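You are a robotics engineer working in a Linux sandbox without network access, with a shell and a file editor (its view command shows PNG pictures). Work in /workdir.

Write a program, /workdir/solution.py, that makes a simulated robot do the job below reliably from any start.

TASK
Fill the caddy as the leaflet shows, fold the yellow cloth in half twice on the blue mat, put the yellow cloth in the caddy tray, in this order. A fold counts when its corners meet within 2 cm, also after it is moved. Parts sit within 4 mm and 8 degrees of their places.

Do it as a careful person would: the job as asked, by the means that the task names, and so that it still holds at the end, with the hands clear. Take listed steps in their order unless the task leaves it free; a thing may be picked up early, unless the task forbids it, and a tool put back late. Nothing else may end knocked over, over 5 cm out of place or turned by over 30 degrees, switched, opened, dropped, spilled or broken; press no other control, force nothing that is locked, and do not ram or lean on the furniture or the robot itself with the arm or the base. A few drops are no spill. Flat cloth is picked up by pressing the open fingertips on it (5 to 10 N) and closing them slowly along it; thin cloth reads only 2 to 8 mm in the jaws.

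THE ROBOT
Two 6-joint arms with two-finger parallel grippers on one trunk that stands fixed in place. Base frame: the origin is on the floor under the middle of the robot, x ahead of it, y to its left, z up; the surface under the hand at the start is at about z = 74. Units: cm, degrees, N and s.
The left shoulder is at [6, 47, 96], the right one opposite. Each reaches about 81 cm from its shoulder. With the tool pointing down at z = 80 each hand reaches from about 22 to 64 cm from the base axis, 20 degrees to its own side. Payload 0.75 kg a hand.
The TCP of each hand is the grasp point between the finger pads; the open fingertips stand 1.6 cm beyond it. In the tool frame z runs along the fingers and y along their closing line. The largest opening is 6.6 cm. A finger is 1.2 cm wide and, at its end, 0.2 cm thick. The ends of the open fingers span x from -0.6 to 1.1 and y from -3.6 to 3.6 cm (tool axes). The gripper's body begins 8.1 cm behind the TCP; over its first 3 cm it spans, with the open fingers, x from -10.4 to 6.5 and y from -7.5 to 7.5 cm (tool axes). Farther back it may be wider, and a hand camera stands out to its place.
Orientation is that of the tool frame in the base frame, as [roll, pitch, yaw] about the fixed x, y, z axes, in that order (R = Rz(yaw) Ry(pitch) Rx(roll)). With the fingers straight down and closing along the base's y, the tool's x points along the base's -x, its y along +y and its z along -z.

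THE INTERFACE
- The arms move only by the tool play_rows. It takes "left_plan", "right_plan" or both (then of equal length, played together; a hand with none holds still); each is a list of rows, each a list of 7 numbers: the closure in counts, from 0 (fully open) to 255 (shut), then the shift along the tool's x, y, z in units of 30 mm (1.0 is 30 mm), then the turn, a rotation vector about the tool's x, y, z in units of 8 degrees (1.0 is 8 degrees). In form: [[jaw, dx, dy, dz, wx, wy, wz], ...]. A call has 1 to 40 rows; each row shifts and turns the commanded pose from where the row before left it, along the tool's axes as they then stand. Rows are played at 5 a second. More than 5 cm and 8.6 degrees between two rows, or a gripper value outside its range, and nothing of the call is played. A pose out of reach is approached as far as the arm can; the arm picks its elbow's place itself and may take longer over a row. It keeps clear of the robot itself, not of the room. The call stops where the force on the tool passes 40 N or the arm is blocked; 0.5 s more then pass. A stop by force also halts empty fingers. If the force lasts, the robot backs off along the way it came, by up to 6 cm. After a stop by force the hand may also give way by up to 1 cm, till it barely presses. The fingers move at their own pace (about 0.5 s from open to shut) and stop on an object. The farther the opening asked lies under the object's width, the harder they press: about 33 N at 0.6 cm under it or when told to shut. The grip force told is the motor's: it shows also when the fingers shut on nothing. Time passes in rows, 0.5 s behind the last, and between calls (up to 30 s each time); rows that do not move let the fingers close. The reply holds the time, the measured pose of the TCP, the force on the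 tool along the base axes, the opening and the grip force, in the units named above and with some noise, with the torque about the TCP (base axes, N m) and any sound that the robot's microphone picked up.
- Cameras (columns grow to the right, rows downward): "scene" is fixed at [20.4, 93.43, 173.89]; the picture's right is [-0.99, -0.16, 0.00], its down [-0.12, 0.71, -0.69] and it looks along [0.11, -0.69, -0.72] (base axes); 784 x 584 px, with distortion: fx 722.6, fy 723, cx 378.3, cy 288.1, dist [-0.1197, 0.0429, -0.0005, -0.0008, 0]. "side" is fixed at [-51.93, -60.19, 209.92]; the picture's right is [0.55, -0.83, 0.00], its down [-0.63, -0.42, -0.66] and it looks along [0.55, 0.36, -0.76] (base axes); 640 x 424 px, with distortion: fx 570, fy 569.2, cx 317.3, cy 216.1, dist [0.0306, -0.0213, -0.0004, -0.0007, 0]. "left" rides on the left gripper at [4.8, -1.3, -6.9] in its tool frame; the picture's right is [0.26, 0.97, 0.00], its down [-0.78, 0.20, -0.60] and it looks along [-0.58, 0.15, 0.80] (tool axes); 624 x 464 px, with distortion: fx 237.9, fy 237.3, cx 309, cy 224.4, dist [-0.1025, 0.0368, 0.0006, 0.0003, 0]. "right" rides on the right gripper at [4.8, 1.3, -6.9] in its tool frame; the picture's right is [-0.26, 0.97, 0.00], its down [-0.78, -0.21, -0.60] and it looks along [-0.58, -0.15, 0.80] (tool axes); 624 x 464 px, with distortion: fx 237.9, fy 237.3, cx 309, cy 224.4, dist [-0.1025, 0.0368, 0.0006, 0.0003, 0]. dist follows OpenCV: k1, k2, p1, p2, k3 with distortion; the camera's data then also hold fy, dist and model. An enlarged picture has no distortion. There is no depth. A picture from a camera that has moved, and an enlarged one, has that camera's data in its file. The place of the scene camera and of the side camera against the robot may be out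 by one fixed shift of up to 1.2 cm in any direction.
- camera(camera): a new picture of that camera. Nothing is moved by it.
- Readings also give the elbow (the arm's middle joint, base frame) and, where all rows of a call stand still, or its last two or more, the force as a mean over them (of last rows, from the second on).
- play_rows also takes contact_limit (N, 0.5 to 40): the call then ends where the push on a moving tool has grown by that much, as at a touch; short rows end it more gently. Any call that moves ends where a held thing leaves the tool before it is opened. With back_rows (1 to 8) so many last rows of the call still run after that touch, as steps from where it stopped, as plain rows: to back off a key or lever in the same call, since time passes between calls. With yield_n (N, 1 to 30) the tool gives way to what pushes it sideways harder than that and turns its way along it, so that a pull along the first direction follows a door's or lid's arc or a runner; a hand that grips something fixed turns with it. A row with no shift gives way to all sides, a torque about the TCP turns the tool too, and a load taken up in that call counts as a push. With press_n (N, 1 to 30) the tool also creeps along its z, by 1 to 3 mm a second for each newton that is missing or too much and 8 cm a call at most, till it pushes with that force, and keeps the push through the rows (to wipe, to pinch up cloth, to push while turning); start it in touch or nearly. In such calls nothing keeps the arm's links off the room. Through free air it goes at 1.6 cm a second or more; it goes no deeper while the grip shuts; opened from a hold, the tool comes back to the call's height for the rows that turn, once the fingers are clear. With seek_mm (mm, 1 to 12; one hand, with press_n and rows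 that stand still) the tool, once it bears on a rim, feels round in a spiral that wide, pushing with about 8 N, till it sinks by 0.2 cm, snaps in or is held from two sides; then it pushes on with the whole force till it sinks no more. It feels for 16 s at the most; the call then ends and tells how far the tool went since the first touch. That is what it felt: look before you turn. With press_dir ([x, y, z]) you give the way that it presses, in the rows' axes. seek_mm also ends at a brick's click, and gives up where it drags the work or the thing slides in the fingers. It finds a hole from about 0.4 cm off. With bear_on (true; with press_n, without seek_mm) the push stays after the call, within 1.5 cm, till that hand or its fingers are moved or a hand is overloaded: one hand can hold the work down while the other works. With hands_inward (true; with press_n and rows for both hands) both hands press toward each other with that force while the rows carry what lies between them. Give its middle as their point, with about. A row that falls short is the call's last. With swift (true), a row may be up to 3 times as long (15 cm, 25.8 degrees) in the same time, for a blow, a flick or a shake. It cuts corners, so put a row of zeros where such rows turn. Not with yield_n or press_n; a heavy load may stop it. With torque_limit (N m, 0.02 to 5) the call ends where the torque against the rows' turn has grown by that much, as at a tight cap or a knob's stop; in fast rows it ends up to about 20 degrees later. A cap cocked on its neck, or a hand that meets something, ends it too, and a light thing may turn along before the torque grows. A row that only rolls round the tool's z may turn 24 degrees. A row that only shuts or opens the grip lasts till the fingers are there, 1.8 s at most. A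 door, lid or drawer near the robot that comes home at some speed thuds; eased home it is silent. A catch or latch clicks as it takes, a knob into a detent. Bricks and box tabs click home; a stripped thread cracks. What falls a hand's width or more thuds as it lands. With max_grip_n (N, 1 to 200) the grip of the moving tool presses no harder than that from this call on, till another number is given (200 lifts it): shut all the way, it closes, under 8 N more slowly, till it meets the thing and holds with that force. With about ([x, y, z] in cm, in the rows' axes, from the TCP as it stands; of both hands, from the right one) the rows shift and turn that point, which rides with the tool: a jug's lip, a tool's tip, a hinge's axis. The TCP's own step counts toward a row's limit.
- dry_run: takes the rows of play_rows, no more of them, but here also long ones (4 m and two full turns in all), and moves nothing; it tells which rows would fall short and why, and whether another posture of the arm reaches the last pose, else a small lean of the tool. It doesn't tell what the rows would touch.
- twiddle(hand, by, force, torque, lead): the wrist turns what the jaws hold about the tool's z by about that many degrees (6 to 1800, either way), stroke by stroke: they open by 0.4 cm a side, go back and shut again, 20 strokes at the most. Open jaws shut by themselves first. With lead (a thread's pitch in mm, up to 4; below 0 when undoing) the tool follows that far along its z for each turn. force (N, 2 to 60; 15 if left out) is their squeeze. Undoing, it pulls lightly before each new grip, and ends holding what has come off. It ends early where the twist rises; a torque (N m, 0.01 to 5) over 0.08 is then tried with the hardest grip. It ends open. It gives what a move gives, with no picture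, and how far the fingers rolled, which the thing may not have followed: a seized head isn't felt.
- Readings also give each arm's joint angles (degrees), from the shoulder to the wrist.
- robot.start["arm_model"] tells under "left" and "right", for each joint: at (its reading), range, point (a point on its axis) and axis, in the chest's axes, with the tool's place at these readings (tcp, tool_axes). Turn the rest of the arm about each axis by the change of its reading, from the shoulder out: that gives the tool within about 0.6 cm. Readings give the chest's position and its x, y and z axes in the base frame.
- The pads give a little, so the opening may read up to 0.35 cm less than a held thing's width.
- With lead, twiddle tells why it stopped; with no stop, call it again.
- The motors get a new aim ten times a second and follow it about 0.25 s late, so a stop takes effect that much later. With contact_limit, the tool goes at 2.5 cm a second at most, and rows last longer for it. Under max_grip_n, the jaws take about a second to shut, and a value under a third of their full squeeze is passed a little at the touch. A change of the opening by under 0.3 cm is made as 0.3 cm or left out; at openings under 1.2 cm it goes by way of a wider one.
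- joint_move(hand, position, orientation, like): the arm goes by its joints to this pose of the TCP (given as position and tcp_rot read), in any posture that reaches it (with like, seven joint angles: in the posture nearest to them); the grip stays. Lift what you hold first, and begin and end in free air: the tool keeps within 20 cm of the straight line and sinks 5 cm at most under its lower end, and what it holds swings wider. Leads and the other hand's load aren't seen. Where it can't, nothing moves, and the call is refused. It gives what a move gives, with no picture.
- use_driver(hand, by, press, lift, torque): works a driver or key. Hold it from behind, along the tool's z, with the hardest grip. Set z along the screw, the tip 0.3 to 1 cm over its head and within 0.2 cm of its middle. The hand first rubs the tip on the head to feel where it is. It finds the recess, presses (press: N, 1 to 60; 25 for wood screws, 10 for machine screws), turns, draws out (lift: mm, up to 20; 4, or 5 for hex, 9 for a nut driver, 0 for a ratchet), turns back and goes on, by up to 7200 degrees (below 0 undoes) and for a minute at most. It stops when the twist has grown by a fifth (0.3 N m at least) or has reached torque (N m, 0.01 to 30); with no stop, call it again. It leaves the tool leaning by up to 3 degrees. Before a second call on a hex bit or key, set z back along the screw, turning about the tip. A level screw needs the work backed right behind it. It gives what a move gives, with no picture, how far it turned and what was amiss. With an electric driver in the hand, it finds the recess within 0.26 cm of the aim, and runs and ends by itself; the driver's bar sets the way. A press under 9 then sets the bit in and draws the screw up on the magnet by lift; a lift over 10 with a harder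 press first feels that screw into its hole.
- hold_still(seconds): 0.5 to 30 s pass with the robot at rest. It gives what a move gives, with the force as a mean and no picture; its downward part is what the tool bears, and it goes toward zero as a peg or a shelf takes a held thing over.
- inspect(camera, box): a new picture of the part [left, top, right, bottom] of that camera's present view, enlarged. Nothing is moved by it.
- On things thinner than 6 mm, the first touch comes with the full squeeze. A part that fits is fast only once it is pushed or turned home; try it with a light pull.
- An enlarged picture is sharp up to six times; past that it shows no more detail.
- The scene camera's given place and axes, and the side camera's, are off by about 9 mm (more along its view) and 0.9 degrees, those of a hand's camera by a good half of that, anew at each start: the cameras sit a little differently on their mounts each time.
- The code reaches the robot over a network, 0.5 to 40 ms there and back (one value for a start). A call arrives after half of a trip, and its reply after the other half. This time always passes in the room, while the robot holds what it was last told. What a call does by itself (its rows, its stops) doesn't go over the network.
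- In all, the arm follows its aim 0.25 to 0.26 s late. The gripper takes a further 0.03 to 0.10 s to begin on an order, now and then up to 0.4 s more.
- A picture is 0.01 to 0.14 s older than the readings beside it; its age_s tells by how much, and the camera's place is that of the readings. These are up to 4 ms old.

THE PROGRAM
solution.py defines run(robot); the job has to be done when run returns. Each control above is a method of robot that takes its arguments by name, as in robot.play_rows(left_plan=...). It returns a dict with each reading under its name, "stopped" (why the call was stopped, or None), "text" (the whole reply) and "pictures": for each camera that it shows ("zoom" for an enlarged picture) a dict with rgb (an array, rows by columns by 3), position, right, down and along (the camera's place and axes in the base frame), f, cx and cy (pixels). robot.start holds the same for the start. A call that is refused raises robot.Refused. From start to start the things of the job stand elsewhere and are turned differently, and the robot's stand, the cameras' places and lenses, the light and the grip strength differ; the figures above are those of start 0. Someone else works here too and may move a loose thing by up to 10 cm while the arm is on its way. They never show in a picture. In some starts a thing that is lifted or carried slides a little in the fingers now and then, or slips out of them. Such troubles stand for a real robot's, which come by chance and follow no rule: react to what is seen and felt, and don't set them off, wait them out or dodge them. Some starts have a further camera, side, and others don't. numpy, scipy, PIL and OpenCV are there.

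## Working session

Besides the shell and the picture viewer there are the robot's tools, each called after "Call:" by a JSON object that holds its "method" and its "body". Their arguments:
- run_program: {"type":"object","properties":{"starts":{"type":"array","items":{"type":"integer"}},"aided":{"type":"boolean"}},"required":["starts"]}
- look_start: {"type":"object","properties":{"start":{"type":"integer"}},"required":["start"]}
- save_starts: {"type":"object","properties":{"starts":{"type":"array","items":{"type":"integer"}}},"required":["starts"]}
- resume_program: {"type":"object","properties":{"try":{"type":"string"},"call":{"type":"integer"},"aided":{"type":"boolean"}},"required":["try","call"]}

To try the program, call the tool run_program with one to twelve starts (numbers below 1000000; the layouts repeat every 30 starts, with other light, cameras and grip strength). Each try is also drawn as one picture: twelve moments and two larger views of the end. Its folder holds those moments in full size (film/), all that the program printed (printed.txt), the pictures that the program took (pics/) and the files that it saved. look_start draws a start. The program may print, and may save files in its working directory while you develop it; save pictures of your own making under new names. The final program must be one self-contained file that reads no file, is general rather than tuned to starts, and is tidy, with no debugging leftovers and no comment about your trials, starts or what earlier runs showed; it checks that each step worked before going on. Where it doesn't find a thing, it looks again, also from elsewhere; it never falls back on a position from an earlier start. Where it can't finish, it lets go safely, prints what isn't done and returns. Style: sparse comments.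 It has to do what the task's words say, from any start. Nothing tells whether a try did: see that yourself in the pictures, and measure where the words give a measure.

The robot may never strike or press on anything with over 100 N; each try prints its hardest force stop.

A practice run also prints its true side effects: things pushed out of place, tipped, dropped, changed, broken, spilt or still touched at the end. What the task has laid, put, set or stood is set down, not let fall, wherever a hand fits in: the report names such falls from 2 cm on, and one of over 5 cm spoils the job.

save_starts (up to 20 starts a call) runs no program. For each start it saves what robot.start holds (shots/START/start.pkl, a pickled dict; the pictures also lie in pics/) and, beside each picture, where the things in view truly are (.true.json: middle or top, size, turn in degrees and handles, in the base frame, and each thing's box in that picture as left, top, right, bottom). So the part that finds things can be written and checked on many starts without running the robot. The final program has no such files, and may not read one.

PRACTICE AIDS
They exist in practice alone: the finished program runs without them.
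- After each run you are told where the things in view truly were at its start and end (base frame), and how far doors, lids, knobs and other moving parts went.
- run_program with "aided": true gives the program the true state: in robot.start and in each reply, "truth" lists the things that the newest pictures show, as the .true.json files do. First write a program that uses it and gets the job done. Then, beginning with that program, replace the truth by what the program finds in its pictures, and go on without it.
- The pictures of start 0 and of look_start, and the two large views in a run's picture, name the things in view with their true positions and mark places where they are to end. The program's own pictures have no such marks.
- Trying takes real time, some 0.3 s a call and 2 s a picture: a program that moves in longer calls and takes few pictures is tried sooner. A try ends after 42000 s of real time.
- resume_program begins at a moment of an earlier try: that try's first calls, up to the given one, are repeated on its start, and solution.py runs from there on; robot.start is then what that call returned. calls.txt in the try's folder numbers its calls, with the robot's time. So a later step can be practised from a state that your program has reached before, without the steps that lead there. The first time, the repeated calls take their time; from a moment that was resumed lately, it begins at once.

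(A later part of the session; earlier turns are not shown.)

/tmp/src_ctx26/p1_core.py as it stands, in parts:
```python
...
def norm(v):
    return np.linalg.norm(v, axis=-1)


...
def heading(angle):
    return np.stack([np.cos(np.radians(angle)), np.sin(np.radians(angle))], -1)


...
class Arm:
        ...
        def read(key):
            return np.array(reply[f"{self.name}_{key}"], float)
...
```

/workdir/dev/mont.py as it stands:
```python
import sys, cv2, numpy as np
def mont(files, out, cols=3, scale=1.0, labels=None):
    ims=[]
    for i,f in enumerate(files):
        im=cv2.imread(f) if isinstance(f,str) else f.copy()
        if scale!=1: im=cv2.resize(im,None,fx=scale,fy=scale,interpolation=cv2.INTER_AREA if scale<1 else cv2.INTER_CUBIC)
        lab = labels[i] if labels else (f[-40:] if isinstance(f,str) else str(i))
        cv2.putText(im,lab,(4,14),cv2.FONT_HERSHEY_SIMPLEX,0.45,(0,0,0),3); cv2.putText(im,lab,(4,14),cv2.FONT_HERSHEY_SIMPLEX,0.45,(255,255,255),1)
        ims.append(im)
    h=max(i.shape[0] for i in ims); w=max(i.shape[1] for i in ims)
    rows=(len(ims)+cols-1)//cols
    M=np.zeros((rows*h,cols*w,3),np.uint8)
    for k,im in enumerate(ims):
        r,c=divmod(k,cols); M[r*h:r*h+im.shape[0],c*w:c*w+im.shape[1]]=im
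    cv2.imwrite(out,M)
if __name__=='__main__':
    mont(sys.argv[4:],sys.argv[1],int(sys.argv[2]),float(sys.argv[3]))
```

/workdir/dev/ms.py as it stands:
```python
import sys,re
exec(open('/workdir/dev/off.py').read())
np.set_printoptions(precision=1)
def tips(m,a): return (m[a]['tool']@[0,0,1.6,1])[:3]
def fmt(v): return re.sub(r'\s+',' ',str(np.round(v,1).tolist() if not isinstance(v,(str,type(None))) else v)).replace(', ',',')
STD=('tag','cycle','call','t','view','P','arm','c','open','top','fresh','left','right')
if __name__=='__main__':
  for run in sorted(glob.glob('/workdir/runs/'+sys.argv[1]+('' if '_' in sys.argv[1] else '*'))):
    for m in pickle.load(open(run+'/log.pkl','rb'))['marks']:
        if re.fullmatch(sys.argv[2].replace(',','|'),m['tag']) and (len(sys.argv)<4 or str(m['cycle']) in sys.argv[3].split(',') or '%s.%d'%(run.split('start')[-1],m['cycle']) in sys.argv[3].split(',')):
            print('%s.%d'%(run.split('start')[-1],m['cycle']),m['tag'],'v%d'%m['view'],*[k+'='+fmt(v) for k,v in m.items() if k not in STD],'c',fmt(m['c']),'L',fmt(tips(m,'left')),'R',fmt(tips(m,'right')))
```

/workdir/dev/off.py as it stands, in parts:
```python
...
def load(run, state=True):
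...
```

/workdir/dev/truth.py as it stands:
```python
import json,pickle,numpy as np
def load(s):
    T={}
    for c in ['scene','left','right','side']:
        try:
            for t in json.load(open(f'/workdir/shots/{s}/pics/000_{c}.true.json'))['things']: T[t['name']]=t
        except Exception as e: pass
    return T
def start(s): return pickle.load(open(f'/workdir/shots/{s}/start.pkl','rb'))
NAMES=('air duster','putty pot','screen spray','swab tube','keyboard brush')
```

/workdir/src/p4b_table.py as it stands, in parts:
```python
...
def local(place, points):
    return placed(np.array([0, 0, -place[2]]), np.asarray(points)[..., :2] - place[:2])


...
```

```bash
cd /workdir && tail -n +421 src/p7_fold.py
```

```text
            arm.move(shifted(arm.pose, (6, 0)), shifted(arm.pose, (6, 0), 12))
        raise Trouble(f"the {arm.name} hand does not get hold of a corner")

    def take_corners(self, hold):
        """One hand after the other changes over to the overhang's corners, and they lift the cloth off the stand."""
        for arm, splay, camera in zip((self.right, self.left), hold.splays, hold.cameras):
            check_hold(self.left, self.right)
            release(arm)
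            self.take_corner(arm, splay, camera)
        hold = hold._replace(span=self.span())
        self.carry(hold, [STAND_FRONT, fingertips(self.right)[1], 0],
                   [(1, 3.5, 170), (1, 10, 145), (8, 12, 135), (14, 17, 125), (14, 25, 100)], 3, STAND_TOP)
        mark('up', self.left)  # dev
        return hold

    def drag(self, hold, right, left):
        """Draw the hanging cloth onto the stand until the hands are so far behind its edge."""
        yaw = np.degrees(np.arctan((left - right) / hold.span))
        stops = np.array([(5, 31), (5, 17), *arc(17, 75, 50, 25), *arc(right, 4)])
        self.carry(hold, [EDGE + [x, -hold.span / 2, -yaw * x / right] for x, _ in stops], stops * [0, 1], 3.5, STAND_TOP)
        check_hold(self.left, self.right)

    def measure_hang(self, hold):
        """How long the cloth is below the right and the left hand, by how far it trails on the stand."""
        self.drag(hold, 28, 28)
        behind = {arm: fingertips(arm) for arm in (self.right, self.left)}
        self.over_stand(hold, [(-22, 7), (-15, 14)])
        hangs = []
        for arm, tips in behind.items():
            spots = yellow_spots(look(arm), at_height(grid(tips[:2] + [23, 3 * arm.side], 8, 0.2), STAND_TOP + 0.2))
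            hangs.append(np.max(spots[:, 0] - tips[0], initial=17))
        mark('tail', None, hangs=hangs, span=hold.span, behind=[t[0] for t in behind.values()])  # dev
        self.over_stand(hold, [(-13, 32)], 4.5)
        return np.array(hangs)

    def square_up(self, rounds):
        """Change the held edge for the opposite one, by way of the stand, until the hands hold two true corners."""
        left, right, hold = self.left, self.right, Hold(min(self.span() - 3, 22))
        sweep({arm: [dangling(arm, at_height(fingertips(arm), 93), arm.pose[5])] for arm in (left, right)}, 4, wait=0)
        for count in range(6):
            span = self.stretch(hold.span - 1, CLOTH + 5)
            hold = Hold(min(0.95 * span, 26.5))
            hangs = self.measure_hang(hold)
            if hangs.min() < 19 and hangs.max() < 24:
                raise Trouble("the cloth does not hang open")
            hangs = np.where(hangs > 19, hangs, hangs.max())
            if count >= rounds and 24 < span < CLOTH and np.abs(hangs - 26.2).max() < 2:
                return hold
            self.drag(hold, *hangs - 3.2 - list(self.brinks.values()))
            mark('landed', None)  # dev
            hold = self.take_corners(hold)
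        raise Trouble("the cloth does not hang straight")

    def smooth(self, corner, tip, diagonal):
        """One fingertip holds the cloth while the other strokes it out, from its tip to the corner's place."""
        way, options = unit(unit(corner - tip) + diagonal), []
        spot = corner - max(2.2 * norm(corner - tip) + 1.4, 7.4) * way
        for arm in (self.left, self.right):
            with suppress(Trouble):
                cost, tool = self.pinches(arm, spot + 3.3 * way, bearing(way) + np.array([90, -90]))[0]
                options.append((cost + 3 * (arm is self.right), arm, tool))
        if options:
            _, arm, tool = min(options, key=first)
            side = np.sign(pose_frame(tool)[:2, 1] @ way)
            way = side * unit(pose_frame(tool)[:2, 1])
            tools = {arm: shifted(tool, -2.6 * way)}
            self.approach(tools)
            touch(tools, 1.3, 4)
            press({arm: rocking(arm, slope(arm) - 3 * side) + stroke(arm, 2.6 * way, arm.OPEN, 6)
                   + rocking(arm, 4.5 * side)}, 4)
            arm.move(shifted(arm.pose, z=4))

    def smooth_corners(self):
        """Stroke out the corners for as long as that helps. Gives the cloth and how far it is from flat."""
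        before, near = np.full(4, 5.5), self.at(13, 14)[:2]
        while True:
            patch = self.find_cloth(near)
            place = patch.square(patch.outline(self.yaw))
            corners = placed(place, CORNERS)
            tips = patch.nearest(corners)
            lacks = norm(corners - tips)
            off = np.abs(outside(np.r_[corners.mean(0), place[2]], CLOTH, patch.rim))
            mark('seen', None, lacks=lacks, off=np.percentile(off, (50, 98)), place=place, area=patch.area / 8.7)  # dev
            worst = np.argmax(lacks * (lacks < before - 0.3))
            if not 0.9 < lacks[worst] < before[worst] - 0.3 or np.median(off) > 0.5:
                return patch, max(*lacks, np.percentile(off, 98))
            before[worst], near = lacks[worst], placed(place, [13, 14])
            self.smooth(corners[worst], tips[worst], unit(corners[worst] - corners.mean(0)))

    def lay_flat(self):
        self.unfold()
        for count in range(4):
            hold = self.square_up(1 if count else 2)
            self.over_bench(hold, [(31, 31), (31, 27.5), (28, 26), (23, 24), (13, 15, 75), (5, 5, 60), (2, 1.3, 60)])
            self.left.opening = self.right.opening = 1.5
            self.over_bench(hold, [(2, 1.3, 60), (2, 1.3, 60), (-2, 0.9, 100), (-2, 11, 100)])
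            patch, off = self.smooth_corners()
            mark('smoothed', None, near=off, area=patch.area / 8.7)  # dev
            if off < 1.3 + 0.1 * count:
                return patch
            self.take_hem(patch.outline(self.yaw))
        raise Trouble("the cloth does not lie flat")

    def first_fold(self, patch):
        """Lift the cloth by both ends of its middle line, so that its halves hang together, and lay them on the mat."""
        arms = right, left = self.right, self.left
        place = patch.square(patch.outline(self.yaw))
        tools = {right: self.reaching(right, placed(place, [14.6, 2.7]), place[2] + 90, 45),
                 left: self.reaching(left, placed(place, [14.6, CLOTH - 3]), place[2] - 90, 9)}
        self.approach(tools)
        pinch(tools, [4.5])
        sweep({arm: [shifted(arm.pose, z=MAT_TOP + 15 - fingertips(arm)[2])] for arm in arms}, 2)
        hold = Hold(CLOTH - 5.9, [-arm.side * norm(arm.pose[3:5]) for arm in arms])
        mark('hung1', None, span=self.span(), leans=hold.splays)  # dev
        self.straighten(hold)
        self.over_bench(hold, LANDING + [15, 0])
        check_hold(left, right)
        mark('lay1', None)  # dev
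        return hold

    def change_grip(self, hold):
        """Rest the strip on the stand with its right end sticking out, and take it by that end."""
        left, right, out = self.left, self.right, self.brinks[self.right] - 0.2
        sweep({arm: [reachable(arm, shifted(arm.pose, z=z)) for z in (6, 16)] for arm in (right, left)}, 2)
        self.straighten(hold)
        turns = np.array([(9, -12, 0, 15), (7, -13, 30, 15), (3, -14, 60, 15)] + [(out, 8 + y, 90, z) for y, z in LANDING])
        self.carry(hold, turns[:, :3] + [STAND_FRONT, 0, 0], turns[:, 2:] * [0, 1], 3, STAND_TOP)
        mark('strip', None)  # dev
        return self.take_corners(Hold(0, self.splays, (-1, -1)))

    def second_fold(self, hold):
        """Lay half of the hanging strip on the mat and bring the held corners down on the free ones."""
        def along(place, stops, step):
            self.carry(hold._replace(span=hold.span + 0.6), np.r_[placed(place, [0, 2.1]), place[2]], stops, step)
            check_hold(left, right)

        left, right, place, hang = self.left, self.right, self.quarter, CLOTH - 1.6
        back = -min(9, place[0] - STAND_FRONT - 5)
        along(place, [(back, hang + 3)], 4)
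        mark('hung2', None)  # dev
        along(place, [(back, hang), (back + 3.5, hang - 1.2, 92), (back + 9, hang - 2.5, 95), (9, hang - 4.5, 98),
                      (13, hang - 8.4, 105), (15.5, 14, 100), (13.5, 12.3, 75), (11, 10.3, 58), (9, 8.5, 45)], 2)
        patch = Patch([look(right), look(left)], place, MAT_TOP + 0.5)
        corners = [patch.corner(heading(place[2] - way), place[:2], 8) for way in (135, 155, 170)]
        turns = wrap(bearing(np.array([corner.inward for corner in corners])) - 45 - place[2])
        corner, turn = min(zip(corners, turns), key=lambda option: option[0].blunt + abs(option[1]) / 10)
        mark('laid', None, corner=corner.point, off=local(place, corner.point), blunt=corner.blunt, turn=turn)  # dev
        if corner.blunt > 5.5 or abs(turn) > 30:
            raise Trouble("the strip's free end does not lie flat")
        target = np.r_[corner.point, place[2] + 0.7 * np.clip(turn, -20, 20)]
        along(target, [(5, 5.7, 30), (2.45, 3.3, 10), (2.45, 1.6, 0)], 1.5)
        mark('down', left)  # dev
        unclamp(left, right)
        square = self.find_square(np.r_[placed(target, [7, 7]), target[2]])
        self.check_corners(square, MAT_TOP)
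        return square

    def check_corners(self, square, ground):
        """Look closely, from three sides, whether the cloth's four corners meet."""
        corner, spreads = placed(square, [-CLOTH / 4, -CLOTH / 4, ground + 0.5]), []
        stances = [facing(corner, 14, way, 36 * heading(way)) for way in square[2] + np.array([10, 45, 80])]
        arm = max(self.right, self.left, key=lambda arm: sum(map(arm.reaches, stances)))
        arm.opening = arm.OPEN
        stances = [self.clear(arm, reachable(arm, stance)) for stance in stances]
        self.approach({arm: stances[0]})
        for stance in stances:
            sweep({arm: [stance]}, wait=2)
            spreads.append(corner_spread(magnify(look(arm), corner, 5), corner, square[2]))
            mark('close', None, hand=arm.name, corner=corner, yaw=square[2], spread=spreads[-1])  # dev
        arm.move(raised(arm.pose, TABLE + 15))
        if max(spreads) > MEET or np.count_nonzero(spreads) < 2:
            raise Trouble("its corners do not meet")

    def find_square(self, near):
        self.stand_by()
        outline = Patch([self.peer(self.left, near, 26)], near, MAT_TOP + 0.5).outline(near[2])
        mark('square', None, sides=outline.sides, lack=norm(outline.tips - outline.corners), yaw=outline.yaw)  # dev
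        if not CREASE - 2 < outline.sides.min() <= outline.sides.max() < CREASE + 1.2:
            raise Trouble("the second fold is not even")
        return np.r_[outline.corners.mean(0), outline.yaw]

    def slide(self, arm, square, goal):
        """The open fingertips push the folded cloth to another place."""
        way, turn = goal[:2] - square[:2], wrap(goal[2] - square[2])
        far = max(square[:2], goal[:2], key=lambda point: norm(point - arm.shoulder[:2]))
        tools = {arm: shifted(self.pinches(arm, far, [bearing(arm.outward(far)) - turn / 2])[0][1], square[:2] - far, 0.5)}
        self.approach(tools)
        touch(tools, arm.OPEN, 3)
        press({arm: gliding(arm, way, turn)}, 3)
        arm.move(shifted(arm.pose, z=5))

    def launch(self, tray):
        """The folded cloth's place in front of the tray, with its closed corner toward the right hand."""
        for offset in (-19, -8.5), (-19, -7), (-19, -5), (-17, -10), (-15, -11), (-13, -13):
            spot = placed(tray, offset)
            with suppress(Trouble):
                way = self.pinches(self.right, spot + self.right.outward(spot), [bearing(spot - tray[:2])])[0][1][5]
                place = np.r_[spot + BEAK * heading(way), way + 135]
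                if place[0] > STAND_FRONT + 12:
                    return place
        raise Trouble("the right hand does not reach past the caddy")

    def store(self, square):
        """Pinch the folded cloth at its closed corner and draw it low over the wall, so that it trails into the tray."""
        right, tray = self.right, self.tray
        goal = self.launch(tray)
        self.slide(min(self.left, right, key=lambda arm: norm(goal[:2] - arm.shoulder[:2])), square, goal)
        square = self.find_square(goal)
        spot = square[:2] + BEAK * heading(square[2] + 45)
        tool = self.pinches(right, spot, [square[2] - 135])[0][1]
        self.approach({right: tool})
        pinch({right: tool}, (6, right.OPEN))
        way, stops = placed(tray, [0, -0.5]) + (BEAK + 0.6) * unit(tray[:2] - spot) - spot, []
        turn = wrap(bearing(way) - square[2] - 40)
        for share, z in (0, 5), (0.12, 6), (0.3, 6), (0.5, 5), (0.7, 2.8), (0.85, 2.1), (1, 1.2):
            point, spin = at_height(spot + share * way, TABLE + z), tool[5] + turn * (1 - np.exp(-3 * share))
            stops.append(self.clear(right, dangling(right, point, spin, (1 - share) * tool[3:5]), 0.8))
        self.retake = self.take_from_tray
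        sweep({right: stops}, 1.5)
        mark('drawn', right, gap=10 * right.gap)  # dev
        release(right)
        return bearing(way) - 45

    def check_tray(self, yaw):
        tray = self.tray
        patch = Patch([self.peer(self.right, tray, 30)], tray, FLOOR + 0.7, ["dark"])
        over, outline = outside(tray, TRAY_SIZE, patch.rim).max(), patch.outline(yaw)
        mark('stored', None, over=over, area=patch.area, sides=outline.sides, lack=norm(outline.tips - outline.corners), yaw=outline.yaw - tray[2], mid=local(tray, patch.middle))  # dev
        if over > 0.7 or not 0.2 < patch.area / CLOTH ** 2 < 0.28:
            raise Trouble("the cloth does not lie folded in the tray")
        self.stand_by()
        self.check_corners(np.r_[outline.corners.mean(0), outline.yaw], FLOOR)

    def fold_and_store(self):
        strip = self.first_fold(self.lay_flat())
        yaw = self.store(self.second_fold(self.change_grip(strip)))
        self.check_tray(yaw)
        if self.table.return_caddy():
            self.check_tray(yaw)

    def finish(self, mishaps):
        """Start over until the cloth lies well folded in the tray."""
        for _ in range(14):
            begin(self)  # dev
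            try:
                return self.fold_and_store()
            except mishaps as trouble:
                failed(trouble)  # dev
                print(f"Starting over with the cloth: {trouble}.")
            for step in (self.left.untangle, self.right.untangle, self.put_down, self.arrange):
                with suppress(*mishaps):
                    step()
        raise Trouble("the cloth could not be folded well enough")
```

```bash
cd /workdir && cat src/p6_cloth.py; python3 dev/cc.py 140 | cut -c1-250
```

```text
# ---------------------------------------------------------------- seeing and holding cloth

CLOTH = 29.5
CREASE = CLOTH / 2
CORNERS = CLOTH * np.array([(0, 0), (1, 0), (1, 1), (0, 1)])
TIP = 1.6

Corner = namedtuple("Corner", "point inward blunt")
# Its corners go round from the near right by the far right; tips are the rim's nearest points to them.
Outline = namedtuple("Outline", "corners tips sides yaw")


class Patch:
    """The cloth as it lies on the table, seen from above."""

    CELL = 0.15

    def __init__(self, views, near, level=MAT_TOP + 0.3, grounds=("blue", "wood")):
        spots = grid(near, 45, self.CELL)
        yellow, ground = np.zeros((2,) + spots.shape[:2], bool)
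        for view in views:
            pixels = view.project(at_height(spots, level))
            yellow |= sample(view.mask("yellow"), pixels) > 0.5
            ground |= sample(sum(map(view.mask, grounds)) > 0, pixels) > 0.5
        ground = cv2.morphologyEx(np.uint8(ground), cv2.MORPH_OPEN, disc(2)) > 0
        mask = ndimage.binary_fill_holes(largest(cv2.morphologyEx(np.uint8(yellow & ~ground), cv2.MORPH_CLOSE, disc(2))))
        self.points, self.area = spots[mask], mask.sum() * self.CELL ** 2
        if self.area < 15:
            raise Trouble("the cloth is not in view")
        columns, rows = cv2.findContours(np.uint8(mask), cv2.RETR_EXTERNAL, cv2.CHAIN_APPROX_NONE)[0][0][:, 0].T
        self.middle, self.rim = self.points.mean(0), spots[rows, columns]
        self.bare = cv2.dilate(np.uint8(ground), disc(5))[rows, columns] > 0
        self.tree = KDTree(self.points)

    def inward(self, point, radius=4):
        return unit(self.points[self.tree.query_ball_point(point, radius)].mean(0) - point)

    def corner(self, way, near=None, span=np.inf):
        """Where the rim's sides meet. Blunt tells how unlike a square corner it is: 1 is 12 degrees or 0.6 cm amiss."""
        point = self.farthest(way, near, span)
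        rim = np.roll(self.rim, -norm(self.rim - point).argmin(), 0) - point
        sides = [side[np.abs(np.maximum.accumulate(norm(side)) - 3.7) < 2] for side in (rim, rim[::-1])]
        if min(map(len, sides)) < 5:
            return Corner(point, -unit(way), np.inf)
        ways = np.array([unit((norm(side) - norm(side).mean()) @ side) for side in sides])
        normals = left_of(ways)
        vertex = np.linalg.lstsq(normals, [side.mean(0) @ n for side, n in zip(sides, normals)], rcond=None)[0]
        blunt = max(abs(np.degrees(np.arcsin(ways[0] @ ways[1]))) / 12, (norm(rim - vertex).min() - 0.2) / 0.6)
        if blunt > 1.5:
            return Corner(point, self.inward(point), blunt)
        return Corner(point + vertex, unit(ways.sum(0)), blunt)

    def farthest(self, way, near=None, span=np.inf):
        rim = self.rim if near is None else self.rim[self.bare & (norm(self.rim - near) < span)]
        if not len(rim):
            raise Trouble("the cloth's corner is not where it was")
        return rim[rim @ unit(way) > (rim @ unit(way)).max() - 0.1].mean(0)

    def outline(self, yaw):
        """The four straight sides that fit the rim."""
        yaw += wrap(cv2.minAreaRect(np.float32(self.rim))[2] - yaw, 90)
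        ends, lines = [self.farthest(heading(yaw + turn)) for turn in (-135, -45, 45, 135, -135)], []
        for start, end in zip(ends, ends[1:]):
            along, aside = local(np.r_[(start + end) / 2, bearing(end - start)], self.rim).T
            side = self.rim[(np.abs(along) < 0.4 * norm(end - start)) & (aside < 4)]
            line = cv2.fitLine(np.float32([start, *side, end]), cv2.DIST_HUBER, 0.3, 0.01, 0.01)[:, 0]
            lines.append(np.cross([*line[2:], 1], [*line[:2], 0]) * np.sign(line[:2] @ (end - start)))
        corners = np.cross(np.roll(lines, 1, 0), lines)
        corners = corners[:, :2] / np.maximum(corners[:, 2:], 0.01)
        return Outline(corners, self.nearest(corners), norm(np.roll(corners, -1, 0) - corners), yaw)

    def square(self, outline):
        """The place of the near right corner if the cloth lay open, with its near edge where it is."""
        def misfit(place):
            x, y = local(place, self.rim[::2]).T
            off = np.max([-x, x - CLOTH, -y, y - CLOTH], 0)
            return np.maximum(off, 3 * off)

        right, left = outline.corners[[0, 3]]
        yaw = bearing(left - right) - 90
        starts = [np.r_[corner, yaw] for corner in (right, left - CLOTH * unit(left - right))]
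        places = [robust_fit(misfit, start, start, (2, 2, 5), 0.2)[0] for start in starts]
        return min(places, key=lambda place: np.minimum(np.abs(misfit(place)), 1).sum())

    def nearest(self, points):
        return self.rim[KDTree(self.rim).query(points)[1]]


def largest(mask):
    labels, _ = ndimage.label(mask)
    return labels == 1 + np.bincount(labels.ravel(), minlength=2)[1:].argmax()


def lowest_corner(views, grip, depth):
    """A point so far above the lowest one of the cloth that hangs from the grip."""
    heights = np.arange(max(grip[2] - 1.45 * CLOTH, RIM + 2), grip[2] - 0.3 * CLOTH, 0.3)
    spots = np.array([at_height(grid(grip, 13, 0.3), z) for z in heights])
    votes, fingers = np.zeros(spots.shape[:3]), np.all([view.mask("dark") for view in views], 0)
    for view in views:
        near = cv2.dilate(cv2.erode(np.uint8(view.mask("yellow")), disc(1)), disc(16))
        yellow = cv2.dilate(cv2.erode(near & view.mask("straw"), disc(1)), disc(3))
        votes += sample(np.maximum(yellow, 0.6 * fingers), view.project(spots))
    hull = spots[largest(votes > 2.5)]
    if len(hull) < 300:
        raise Trouble("the hanging cloth's lowest corner was not seen")
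    tip = np.median(hull[hull[:, 2] < hull[0, 2] + 0.1], 0)
    return tip + depth * unit(hull[norm(hull - tip) < 3.5].mean(0) - tip)


def layer_tips(view, spots):
    """The spots where two edges of cloth start, about along the rows and the columns of the grid."""
    pixels = view.project(spots)
    light = np.log(sample(view.rgb[..., :2].mean(-1), pixels) + 8)
    slopes = np.stack([ndimage.gaussian_filter(light, 1.2, order) for order in ((0, 1), (1, 0))], -1)
    cloth = cv2.dilate(np.uint8(sample(view.mask("yellow"), pixels) > 0.5), disc(2)) * view.shows(pixels, 8)

    def starts(way, inward):
        step = np.float32(slopes @ heading(inward))
        shading = cv2.resize(cv2.medianBlur(step[::3, ::3], 5), step.shape, interpolation=cv2.INTER_NEAREST)
        edge = step - np.maximum(shading, 0) - 1.5 * np.abs(slopes @ heading(way))
        edge = cv2.dilate(np.clip(edge / 0.02, 0, 1) * cloth, disc(1))
        along = [ndimage.shift(edge, -cells * heading(way)[::-1], order=0) for cells in range(4, 28, 2)]
        return np.reshape(along, (3, 4, *edge.shape)).mean(1).min(0)

    rows, columns = ([starts(way + turn, 90 - way + turn) for turn in range(-36, 37, 4)] for way in (0, 90))
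    score = np.minimum(rows, ndimage.maximum_filter1d(columns, 13, 0)).max(0)
    labels, count = ndimage.label(score > 0.35)
    return spots[tuple(np.int32(ndimage.center_of_mass(score, labels, range(1, count + 1))).reshape(-1, 2).T)]


def corner_spread(view, corner, yaw):
    """How far apart the layers' tips are at this corner, given that the upper ones lie higher."""
    tips = layer_tips(view, placed(np.r_[corner[:2], yaw], at_height(grid((0.8, 0.8), 3.9, 0.03), corner[2])))
    ray = corner - view.frame[:3, 3]
    return np.min([norm(tips[:, None] - tips + z * ray / ray[2]) for z in (-0.5, 0.5)], 0).max(initial=0)


def yellow_spots(view, spots):
    return spots[ndimage.binary_opening(sample(view.mask("yellow"), view.project(spots)) > 0.5, iterations=2)]


def fingertips(arm):
    return (arm.tool @ [0, 0, TIP, 1])[:3]


def check_hold(*arms):
    for arm in arms:
        if not 0.035 < arm.gap < 1.5:
            raise Trouble(f"the {arm.name} hand does not hold the cloth")


def hand_cloud(arm, tool):
    matrix, wrist = pose_frame(tool), backed(tool, arm.HAND)[:3]
    way = at_height(-arm.outward(wrist), 0.5)
    forearm = wrist + block((0, 12), (-3, 3), (-3, 3)) @ [way, at_height(left_of(way), 0), (0, 0, 1)]
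    return np.concatenate([hand_points(arm.OPEN) @ matrix[:3, :3].T + matrix[:3, 3], forearm])


def dangling(arm, point, spin, lean=(0, 0)):
    """The pose with the fingertips at this point in the air, leaning farther out only where it must."""
    out = arm.outward(point)
    most = min(48 + 3 * (point[2] - TABLE), 90) - lean @ out
    for short in range(30):
        for tilt in sorted(np.arange(-40, max(most, 1), 3), key=abs):
            tool = backed(pose(point[:2] - short * out, point[2], spin, lean + tilt * out), TIP)
            if arm.stretch(tool) < 60 and arm.reaches(tool, 57.5 + norm(tool[3:5]) / 18):
                return tool
    raise Trouble(f"the {arm.name} hand cannot hold the cloth there")


def reachable(arm, tool):
    return dangling(arm, backed(tool, -TIP)[:3], tool[5], tool[3:5])


def tilted(point, spin, tilt):
    """The pose with both fingertips at this point."""
    return backed(pose(point, point[2], spin, tilt * heading(spin)), TIP)


def level(point, way, back=0):
    """The pose with level fingers that point this way, at the point or so far short of it."""
    return backed(pose(point, point[2], way, 90 * heading(way)), back)


def flat_hold(point, way, pitch, splay, opening=0, camera=-1):
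    """A hand's pose on the end of a strip that runs this way, with that end turned up by the pitch.

    The lower fingertip is at the point. The camera is on the hand's right (-1) or left (1).
    """
    dive = np.interp(pitch, (25, 90, 180), (40, 0, -28))
    axes = rot([0, 0, way]) @ rot([0, pitch, 0]) @ rot([0, 0, splay]) @ rot([0, dive, 0])
    middle = point + opening / 2 * axes[:, 2] * np.sign(axes[2, 2])
    return backed(frame_pose(frame(middle, axes[:, [1, 2, 0]] * [camera, camera, 1])), TIP)


def off_stand(arm, tool, point):
    """The shift that keeps this point of the hand clear of the stand's edge by the arm's own readings too."""
    off = (arm.chain(arm.joints_for(tool)) @ np.linalg.inv(pose_frame(tool)) @ [*point, 1])[:3] - [STAND_FRONT, 0, STAND_TOP]
    normal = np.array([1, 0, 0] if off[2] < 0.2 else [0.88, 0, 0.47])
    return np.r_[max(0.65 - off @ normal, 0) * normal, 0, 0, 0]


def sweep(stops, step=3.0, wait=1):
    """Move one or both hands through their stops, keeping time with each other."""
    legs = {arm: arm.route(poses) for arm, poses in stops.items()}
    counts = row_count(np.diff(list(legs.values()), axis=1), step).max(0)
    paths = {arm: sum(map(arm.leg, poses, poses[1:], counts), []) for arm, poses in legs.items()}
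    holders = [arm for arm in paths if arm.opening == 0 and arm.gap > 0.08]
    for _ in range(4):
        stopped = follow(paths, wait=wait)
        if not stopped and all(norm(arm.pose[:3] - path[-1][:3]) < 5 for arm, path in paths.items()):
            return
        check_hold(*holders)
        if "left the tool" not in (stopped or ""):
            mark('short', None, why=stopped, off=[arm.pose - path[-1] for arm, path in paths.items()])  # dev
            break
        done = sum(norm(np.array(path)[:, :3] - arm.pose[:3]) for arm, path in paths.items()).argmin()
        paths = {arm: path[done:] for arm, path in paths.items()}
    raise Trouble("a move was stopped")


def press(plans, force):
    """Play rows with the fingertips of one or both hands pressed down."""
    down = unit(-sum(arm.tool[2, :3] for arm in plans)).tolist()
    reply = next(iter(plans)).robot.play_rows(
        **{f"{arm.name}_plan": rows for arm, rows in plans.items()}, press_n=force, press_dir=down)
    for arm in plans:
        arm.note(reply)
    if reply["stopped"] and "left the tool" not in reply["stopped"]:
        raise Trouble("a hand was stopped on the cloth")


def stroke(arm, way, opening, count):
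    """Rows that take the hand this way along the table while its jaws go to the opening."""
    step, rows = np.r_[at_height(way, 0) @ arm.tool[:3, :3] / 3 / count, 0, 0, 0], []
    for arm.opening in np.linspace(arm.opening, opening, count + 1)[1:]:
        rows.append(arm.row(step))
    return rows + [arm.row()]


def gliding(arm, way, turn):
    """Rows that take the fingertips this way along the table while they turn."""
    tips = fingertips(arm)
    frames = [frame(tips + share * at_height(way, 0), rot([0, 0, share * turn])) @ frame(-tips, np.eye(3)) @ arm.tool
              for share in np.linspace(0, 1, min(int(max(norm(way), abs(turn) / 4)) + 3, 40))]
    return [*map(arm.row, steps_between(np.array(frames))), arm.row()]


def rocking(arm, angle):
    return [arm.row((0, 0, 0, angle / 8, 0, 0)), arm.row()]


def slope(arm):
    """By how many degrees the fingertips are out of level."""
    return np.degrees(-arm.tool[2, 1] / arm.tool[2, 2])


def touch(tools, opening, force):
    for arm in tools:
        arm.opening = opening
    sweep({arm: [shifted(tool, z=1.5)] for arm, tool in tools.items()})
    for arm, tool in tools.items():
        arm.settle(shifted(tool, z=0.6), 0.2, 3, height=0.4)
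    press({arm: [arm.row()] * 5 for arm in tools}, force)


def pinch(tools, openings, force=8):
    """Pinch up cloth, from ever wider openings until it holds. A narrow one takes only the top layer."""
    for count, opening in enumerate(openings, 1):
        touch(tools, opening, force)
        mark('pressed', None, aim=np.array([backed(t, -TIP)[:2] for t in tools.values()]))  # dev
        press({arm: rocking(arm, slope(arm)) + stroke(arm, (0, 0), 0, 6) for arm in tools}, force)
        follow({arm: [shifted(arm.pose, z=z) for z in (0, 0.7, 1.4, 2.2)] for arm in tools}, wait=1)
        mark('pinched', None, opening=opening, gap=[10 * arm.gap for arm in tools])  # dev
        if all(0.11 < arm.gap < (0.6 if count < len(openings) else 1.5) for arm in tools):
            return
    for arm in tools:
        arm.jaws(opening)
    raise Trouble("a hand does not get hold of the cloth")


def clamp(arm):
    """Bring the upper finger down on the lower one."""
    step, rows = (0, -np.sign(arm.tool[2, 1]) * arm.opening / 48, 0, 0, 0, 0), []
    for arm.opening in np.linspace(arm.opening, 0, 9)[1:]:
        rows.append(arm.row(step))
    arm.play(rows + [arm.row()] * 2)
    if arm.gap > 1:
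        arm.opening = arm.gap
        arm.jaws(0, rows=6)


def unclamp(*arms):
    """Draw the lower fingers out from under the cloth."""
    for arm in arms:
        arm.opening = 1.5
    way = (0, 0.5), (0, 0.5), (2.5, 1.2), (2.5, 9)
    sweep({arm: [shifted(arm.pose, -back * unit(arm.pose[3:5]), z) for back, z in way] for arm in arms}, 1.5)


def release(*arms, way=(0, 0)):
    for arm in arms:
        arm.opening = 2.5
    sweep({arm: [arm.pose] * 2 for arm in arms})
    follow({arm: [reachable(arm, shifted(arm.pose, np.multiply(way, min(z / 4, 1)), z)) for z in (2, 4, 7, 11)]
            for arm in arms})
181.1 ccprr 96/1.3 L(1.0 1.1) S(0.9 0.8) Q1.4 Q1.3 T2.5 !its corners do not meet
181.2 cccccprrr 96/1.3 L(1.0 0.9) S(3.3 3.5) Q4.5 !its corners do not meet !time
182.1 ccprr 98/0.8 L(0.6 1.3) S(1.2 1.7) Q1.6 !its corners do not meet
182.2 ccprr 98/0.8 L(1.2 0.8) S(1.5 0.8) Q1.9 !its corners do not meet !time
183.1 ccprrr 97/0.9 L(0.8 1.2) S(1.3 0.6) Q1.6 Q1.7 T0.9
185.1 ccprr 98/0.8 L(1.1 0.8) S(2.5 0.5) Q2.9 !its corners do not meet
185.2 cccccccc !cloth does not hang open
185.3 ccprrr 96/0.8 L(1.1 1.1) S(1.4 2.3) Q0.9 Q0.9 T1.4
186.0  !putty pot is not in its well
187.1 cccccccc !cloth does not hang open
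187.2 ccprr 98/0.5 L(0.9 0.5) S(1.6 0.6) Q2.0 Q1.9 T1.1
189.1 cccccccprr 98/0.9 L(1.6 1.2) S(2.8 1.3) Q2.0 !its corners do not meet
189.2 ccprr 97/1.1 L(0.3 1.2) S(1.1 1.9) Q3.8 !second fold is not even !time
190.1 cccxcprr 100/0.6 L(0.7 1.7) S(0.5 1.7) Q2.3 !its corners do not meet
190.2 ccpr !hand does not get hold of a corner !time
192.1 ccprr 98/1.8r 97/0.7 L(3.4 1.7) S(3.7 1.7) Q19.0 !second fold is not even
192.2 cccccccprrr 99/0.7 L(2.3 1.7) S(2.1 2.4) Q2.8 !its corners do not meet !time
193.1 ccprr 98/0.6 L(0.2 1.1) S(0.7 0.7) Q1.6 Q1.6 T1.1
194.1 ccprr 99/0.6 L(1.3 0.9) S(2.9 2.9) Q2.7 !its corners do not meet
194.2 cccxcprr !hand does not get hold of a corner !time
199.1 ccprr 97/0.8 L(0.3 0.7) S(0.9 1.4) Q0.9 Q0.9 T1.2 T1.3
```

```bash
cd /workdir; for r in 135 136 138; do python3 dev/cc.py $r | grep "L(" | sed 's/ [cprx]* / /; s/!.*//' | cut -c1-100; done
```

```text
130.2 100/0.5 L(0.9 1.0) S(0.8 0.3) Q1.3 Q1.2 T1.2
131.1 100/0.6 L(0.8 0.5) S(0.8 0.3) Q2.8 Q2.7 T2.7
133.3 94/1.5r 95/1.2r 96/1.8r 97/0.8 L(1.9 0.7) S(1.6 1.3) Q3.2 Q3.1 T2.1
134.3 98/0.7 L(0.6 0.6) S(0.9 1.3) Q3.4 Q3.3 T2.4
147.3 99/0.6 L(0.5 1.5) S(1.0 1.4) Q2.2 Q2.3 T2.1
131.1 98/0.7 L(1.0 1.5) S(1.1 1.6) Q2.1 Q1.9 Q1.9 T2.2
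132.1 100/0.6 L(0.4 0.7) S(0.9 0.5) Q1.3 Q1.3 Q1.3 T2.0
135.1 97/0.7 L(0.7 0.8) S(0.9 1.1) Q1.5 Q1.3 Q1.3 T1.9
139.1 98/0.7 L(0.6 0.9) S(0.9 0.8) Q1.9 Q1.8 Q1.8 T1.7
140.1 97/1.3 L(0.6 0.5) S(0.6 0.5) 
141.1 99/1.1 L(1.3 1.5) S(1.5 0.9) Q2.9 Q3.4 Q3.4 T3.3
148.3 99/0.7 L(1.2 1.4) S(2.5 1.0) 
149.1 95/3.4r 96/2.2rr 97/1.8r 98/1.5 L(1.8 3.1) S(2.3 3.4) Q4.8 Q4.9 Q4.7 T5.2
150.1 98/0.7 L(0.8 0.6) S(1.0 0.5) Q2.0 Q2.0 Q2.0 T2.6 
150.2 97/0.9 L(0.7 0.6) S(0.8 1.0) Q1.2 Q1.2 Q1.2 T1.2
158.1 89/3.5r 88/3.5r 98/1.5 L(0.8 1.0) S(1.3 1.3) Q2.2 Q2.1 Q1.9 T2.3
173.1 99/0.8 L(0.8 0.7) S(1.1 0.8) Q0.9 Q0.8 Q0.7 T1.9
173.2 98/0.6 L(0.7 1.6) S(0.5 1.1) 
```

```bash
cd /workdir; cat dev/qt2.py; python3 dev/qt2.py 136 138 140 | cut -c1-240
```

```text
exec(open('/workdir/dev/off.py').read())
# per layer offsets in the square's axes at T; best common shift of the top pair
rows=[]
for r in sys.argv[1:]:
  for run in sorted(glob.glob('/workdir/runs/%s_start*'%r)):
    try: D=pickle.load(open(run+'/log.pkl','rb'))
    except Exception: continue
    M=D['marks']
    for i,m in enumerate(M):
        if m['tag']=='stored':
            q=[n for n in M[:i] if n['tag']=='square']; h=[n for n in M[:i] if n['tag']=='hung2']
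            if not q or not h: continue
            q=q[-1]; held=np.argsort(-h[-1]['c'][:,2])
            order=[*sorted(held[:2],key=lambda k:-m['c'][k,2]-q['c'][k,2]),*sorted(held[2:],key=lambda k:-m['c'][k,2]-q['c'][k,2])]
            tray=D['state'].get('caddy_end',D['state']['caddy'])
            def f(c,yaw):
                c=c[order]; return np.c_[local(np.r_[c[2:,:2].mean(0),yaw],c),c[:,2]-c[:,2].min()]
            a,b=f(q['c'],q['yaw']),f(m['c'],m['yaw']+tray[2]); p=m['P']
            sp=lambda c:max(norm(u-v) for u in c for v in c)
            print(r,run.split('_start')[-1],m['cycle'],p['short'],p['aside'],p.get('pat'),'Q %.1f'%sp(a),a[:2,:2].mean(0).round(1),'T %.1f'%sp(b),b[:2,:2].mean(0).round(1),'top-2nd',(b[0]-b[1]).round(1),'3rd-4th',(b[2]-b[3]).round(1))
            b[:2,0]+=3.2-p['short']; b[:2,1]+=1.8-p['aside']; rows.append(b)
for dx in (-1.2,-.9,-.6,-.3,0):
    print(dx,[ '%.2f/%d'%(np.median(s:=[sp(b+np.outer([1,1,0,0],[dx,dy,0])) for b in rows]),sum(np.array(s)<1.8)) for dy in (-.3,0,.3,.6,.9)])
138 131 1 3.2 1.8 0 Q 1.9 [ 1. -1.] T 2.2 [ 1.2 -1.3] top-2nd [0.  0.  0.2] 3rd-4th [-0.8  0.3  0.3]
138 132 1 3.2 1.8 0 Q 1.3 [ 0.7 -0.4] T 2.0 [ 1.2 -0.1] top-2nd [1.3 0.  0. ] 3rd-4th [-0.1  0.1  0.2]
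138 135 1 3.2 1.8 1 Q 1.3 [0.3 0.5] T 1.9 [1.3 0.3] top-2nd [ 0.2 -0.1  0.2] 3rd-4th [-0.9  0.3  0.2]
138 139 1 3.2 1.8 0 Q 1.8 [ 1.  -0.7] T 1.7 [ 1.1 -0.2] top-2nd [-0.1 -0.1  0.2] 3rd-4th [-0.9  0.3  0.2]
138 141 1 3.2 1.8 1 Q 3.4 [ 2.2 -0. ] T 3.3 [ 2.8 -0. ] top-2nd [-0.3 -1.   1.1] 3rd-4th [-0.7  0.3  0.1]
138 149 1 3.2 1.8 0 Q 4.7 [-0.9 -0.1] T 5.2 [ 2.8 -0.1] top-2nd [-2.8  1.1  0.4] 3rd-4th [2.  0.7 2. ]
138 150 1 3.2 1.8 1 Q 2.0 [ 0.4 -1.7] T 2.6 [ 1.3 -1.4] top-2nd [ 1.4 -0.2  0.9] 3rd-4th [-0.1  0.1  0.1]
138 150 2 3.2 1.8 1 Q 1.2 [ 0.3 -0.3] T 1.2 [ 0.7 -0.1] top-2nd [ 0.3 -0.2  0. ] 3rd-4th [-0.6  0.5  0.5]
138 158 1 3.2 1.8 0 Q 1.9 [0.4 0.3] T 2.3 [1.  0.2] top-2nd [1.9 0.6 0.3] 3rd-4th [-0.7 -0.   0.1]
138 173 1 3.2 1.8 1 Q 0.7 [ 0.1 -0. ] T 1.9 [ 1.1 -0. ] top-2nd [ 1.5 -0.2  0.1] 3rd-4th [0.1 0.2 0.2]Traceback (most recent call last):
  File "/workdir/dev/qt2.py", line 20, in <module>
    print(r,run.split('_start')[-1],m['cycle'],p['short'],p['aside'],p.get('pat'),'Q %.1f'%sp(a),a[:2,:2].mean(0).round(1),'T %.1f'%sp(b),b[:2,:2].mean(0).round(1),'top-2nd',(b[0]-b[1]).round(1),'3rd-4th',(b[2]-b[3]).round(1))
                                               ~^^^^^^^^^
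KeyError: 'short'
```

```bash
cd /workdir && cat > dev/qt5.py <<'E'
exec(open('/workdir/dev/off.py').read())
# per cycle: pair offsets (inner - outer layer) through the stages, and the top pair's offset from the bottom one
sp=lambda c:max(norm(u-v) for u in c for v in c)
F=lambda v:'('+' '.join('%.1f'%x for x in v)+')'
for r in sys.argv[1:]:
  for run in sorted(glob.glob('/workdir/runs/%s_start*'%r)):
    try: D=pickle.load(open(run+'/log.pkl','rb'))
    except Exception: continue
    for cyc in range(1,15):
        M={}
        for m in D['marks']:
            if m['cycle']==cyc: M.setdefault(m['tag'],[]).append(m)
        if 'strip' not in M: continue
        s=M['strip'][-1]['c']; o=np.argsort(-s[:,0]); H,R=sorted(o[:2],key=lambda k:-s[k,2]),sorted(o[2:],key=lambda k:-s[k,2])
        sm=M['smoothed'][-1]['c']; yaw=M['seen'][-1]['place'][2]; far=lambda k:-sm[k,:2]@heading(yaw)
        H,R=sorted(H,key=far),sorted(R,key=far)
        def d(c,yaw): return ''.join(F(np.r_[local(np.r_[c[p[1],:2],yaw],c[p[0]]),c[p[0],2]-c[p[1],2]]) for p in (H,R))
        t='%s.%d'%(run.split('_start')[-1],cyc)+' h'+d(M['hung1'][-1]['c'],yaw)+' L'+d(M['lay1'][-1]['c'],yaw)+' S'+d(s,90)
        if 'square' in M:
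            q=M['square'][0]; c=q['c']; t+=' Q%.1f'%sp(c)+d(c,q['yaw']+90)+F(local(np.r_[c[R,:2].mean(0),q['yaw']],c[H].mean(0)))
            t+=' est'+F([m['spread'] for m in M.get('close',[])[:3]])
        print(t)
E
python3 dev/qt5.py 136 138 140
```

```text
Traceback (most recent call last):
  File "/workdir/dev/qt5.py", line 21, in <module>
    t+=' est'+F([m['spread'] for m in M.get('close',[])[:3]])
                 ~^^^^^^^^^^
KeyError: 'spread'
```

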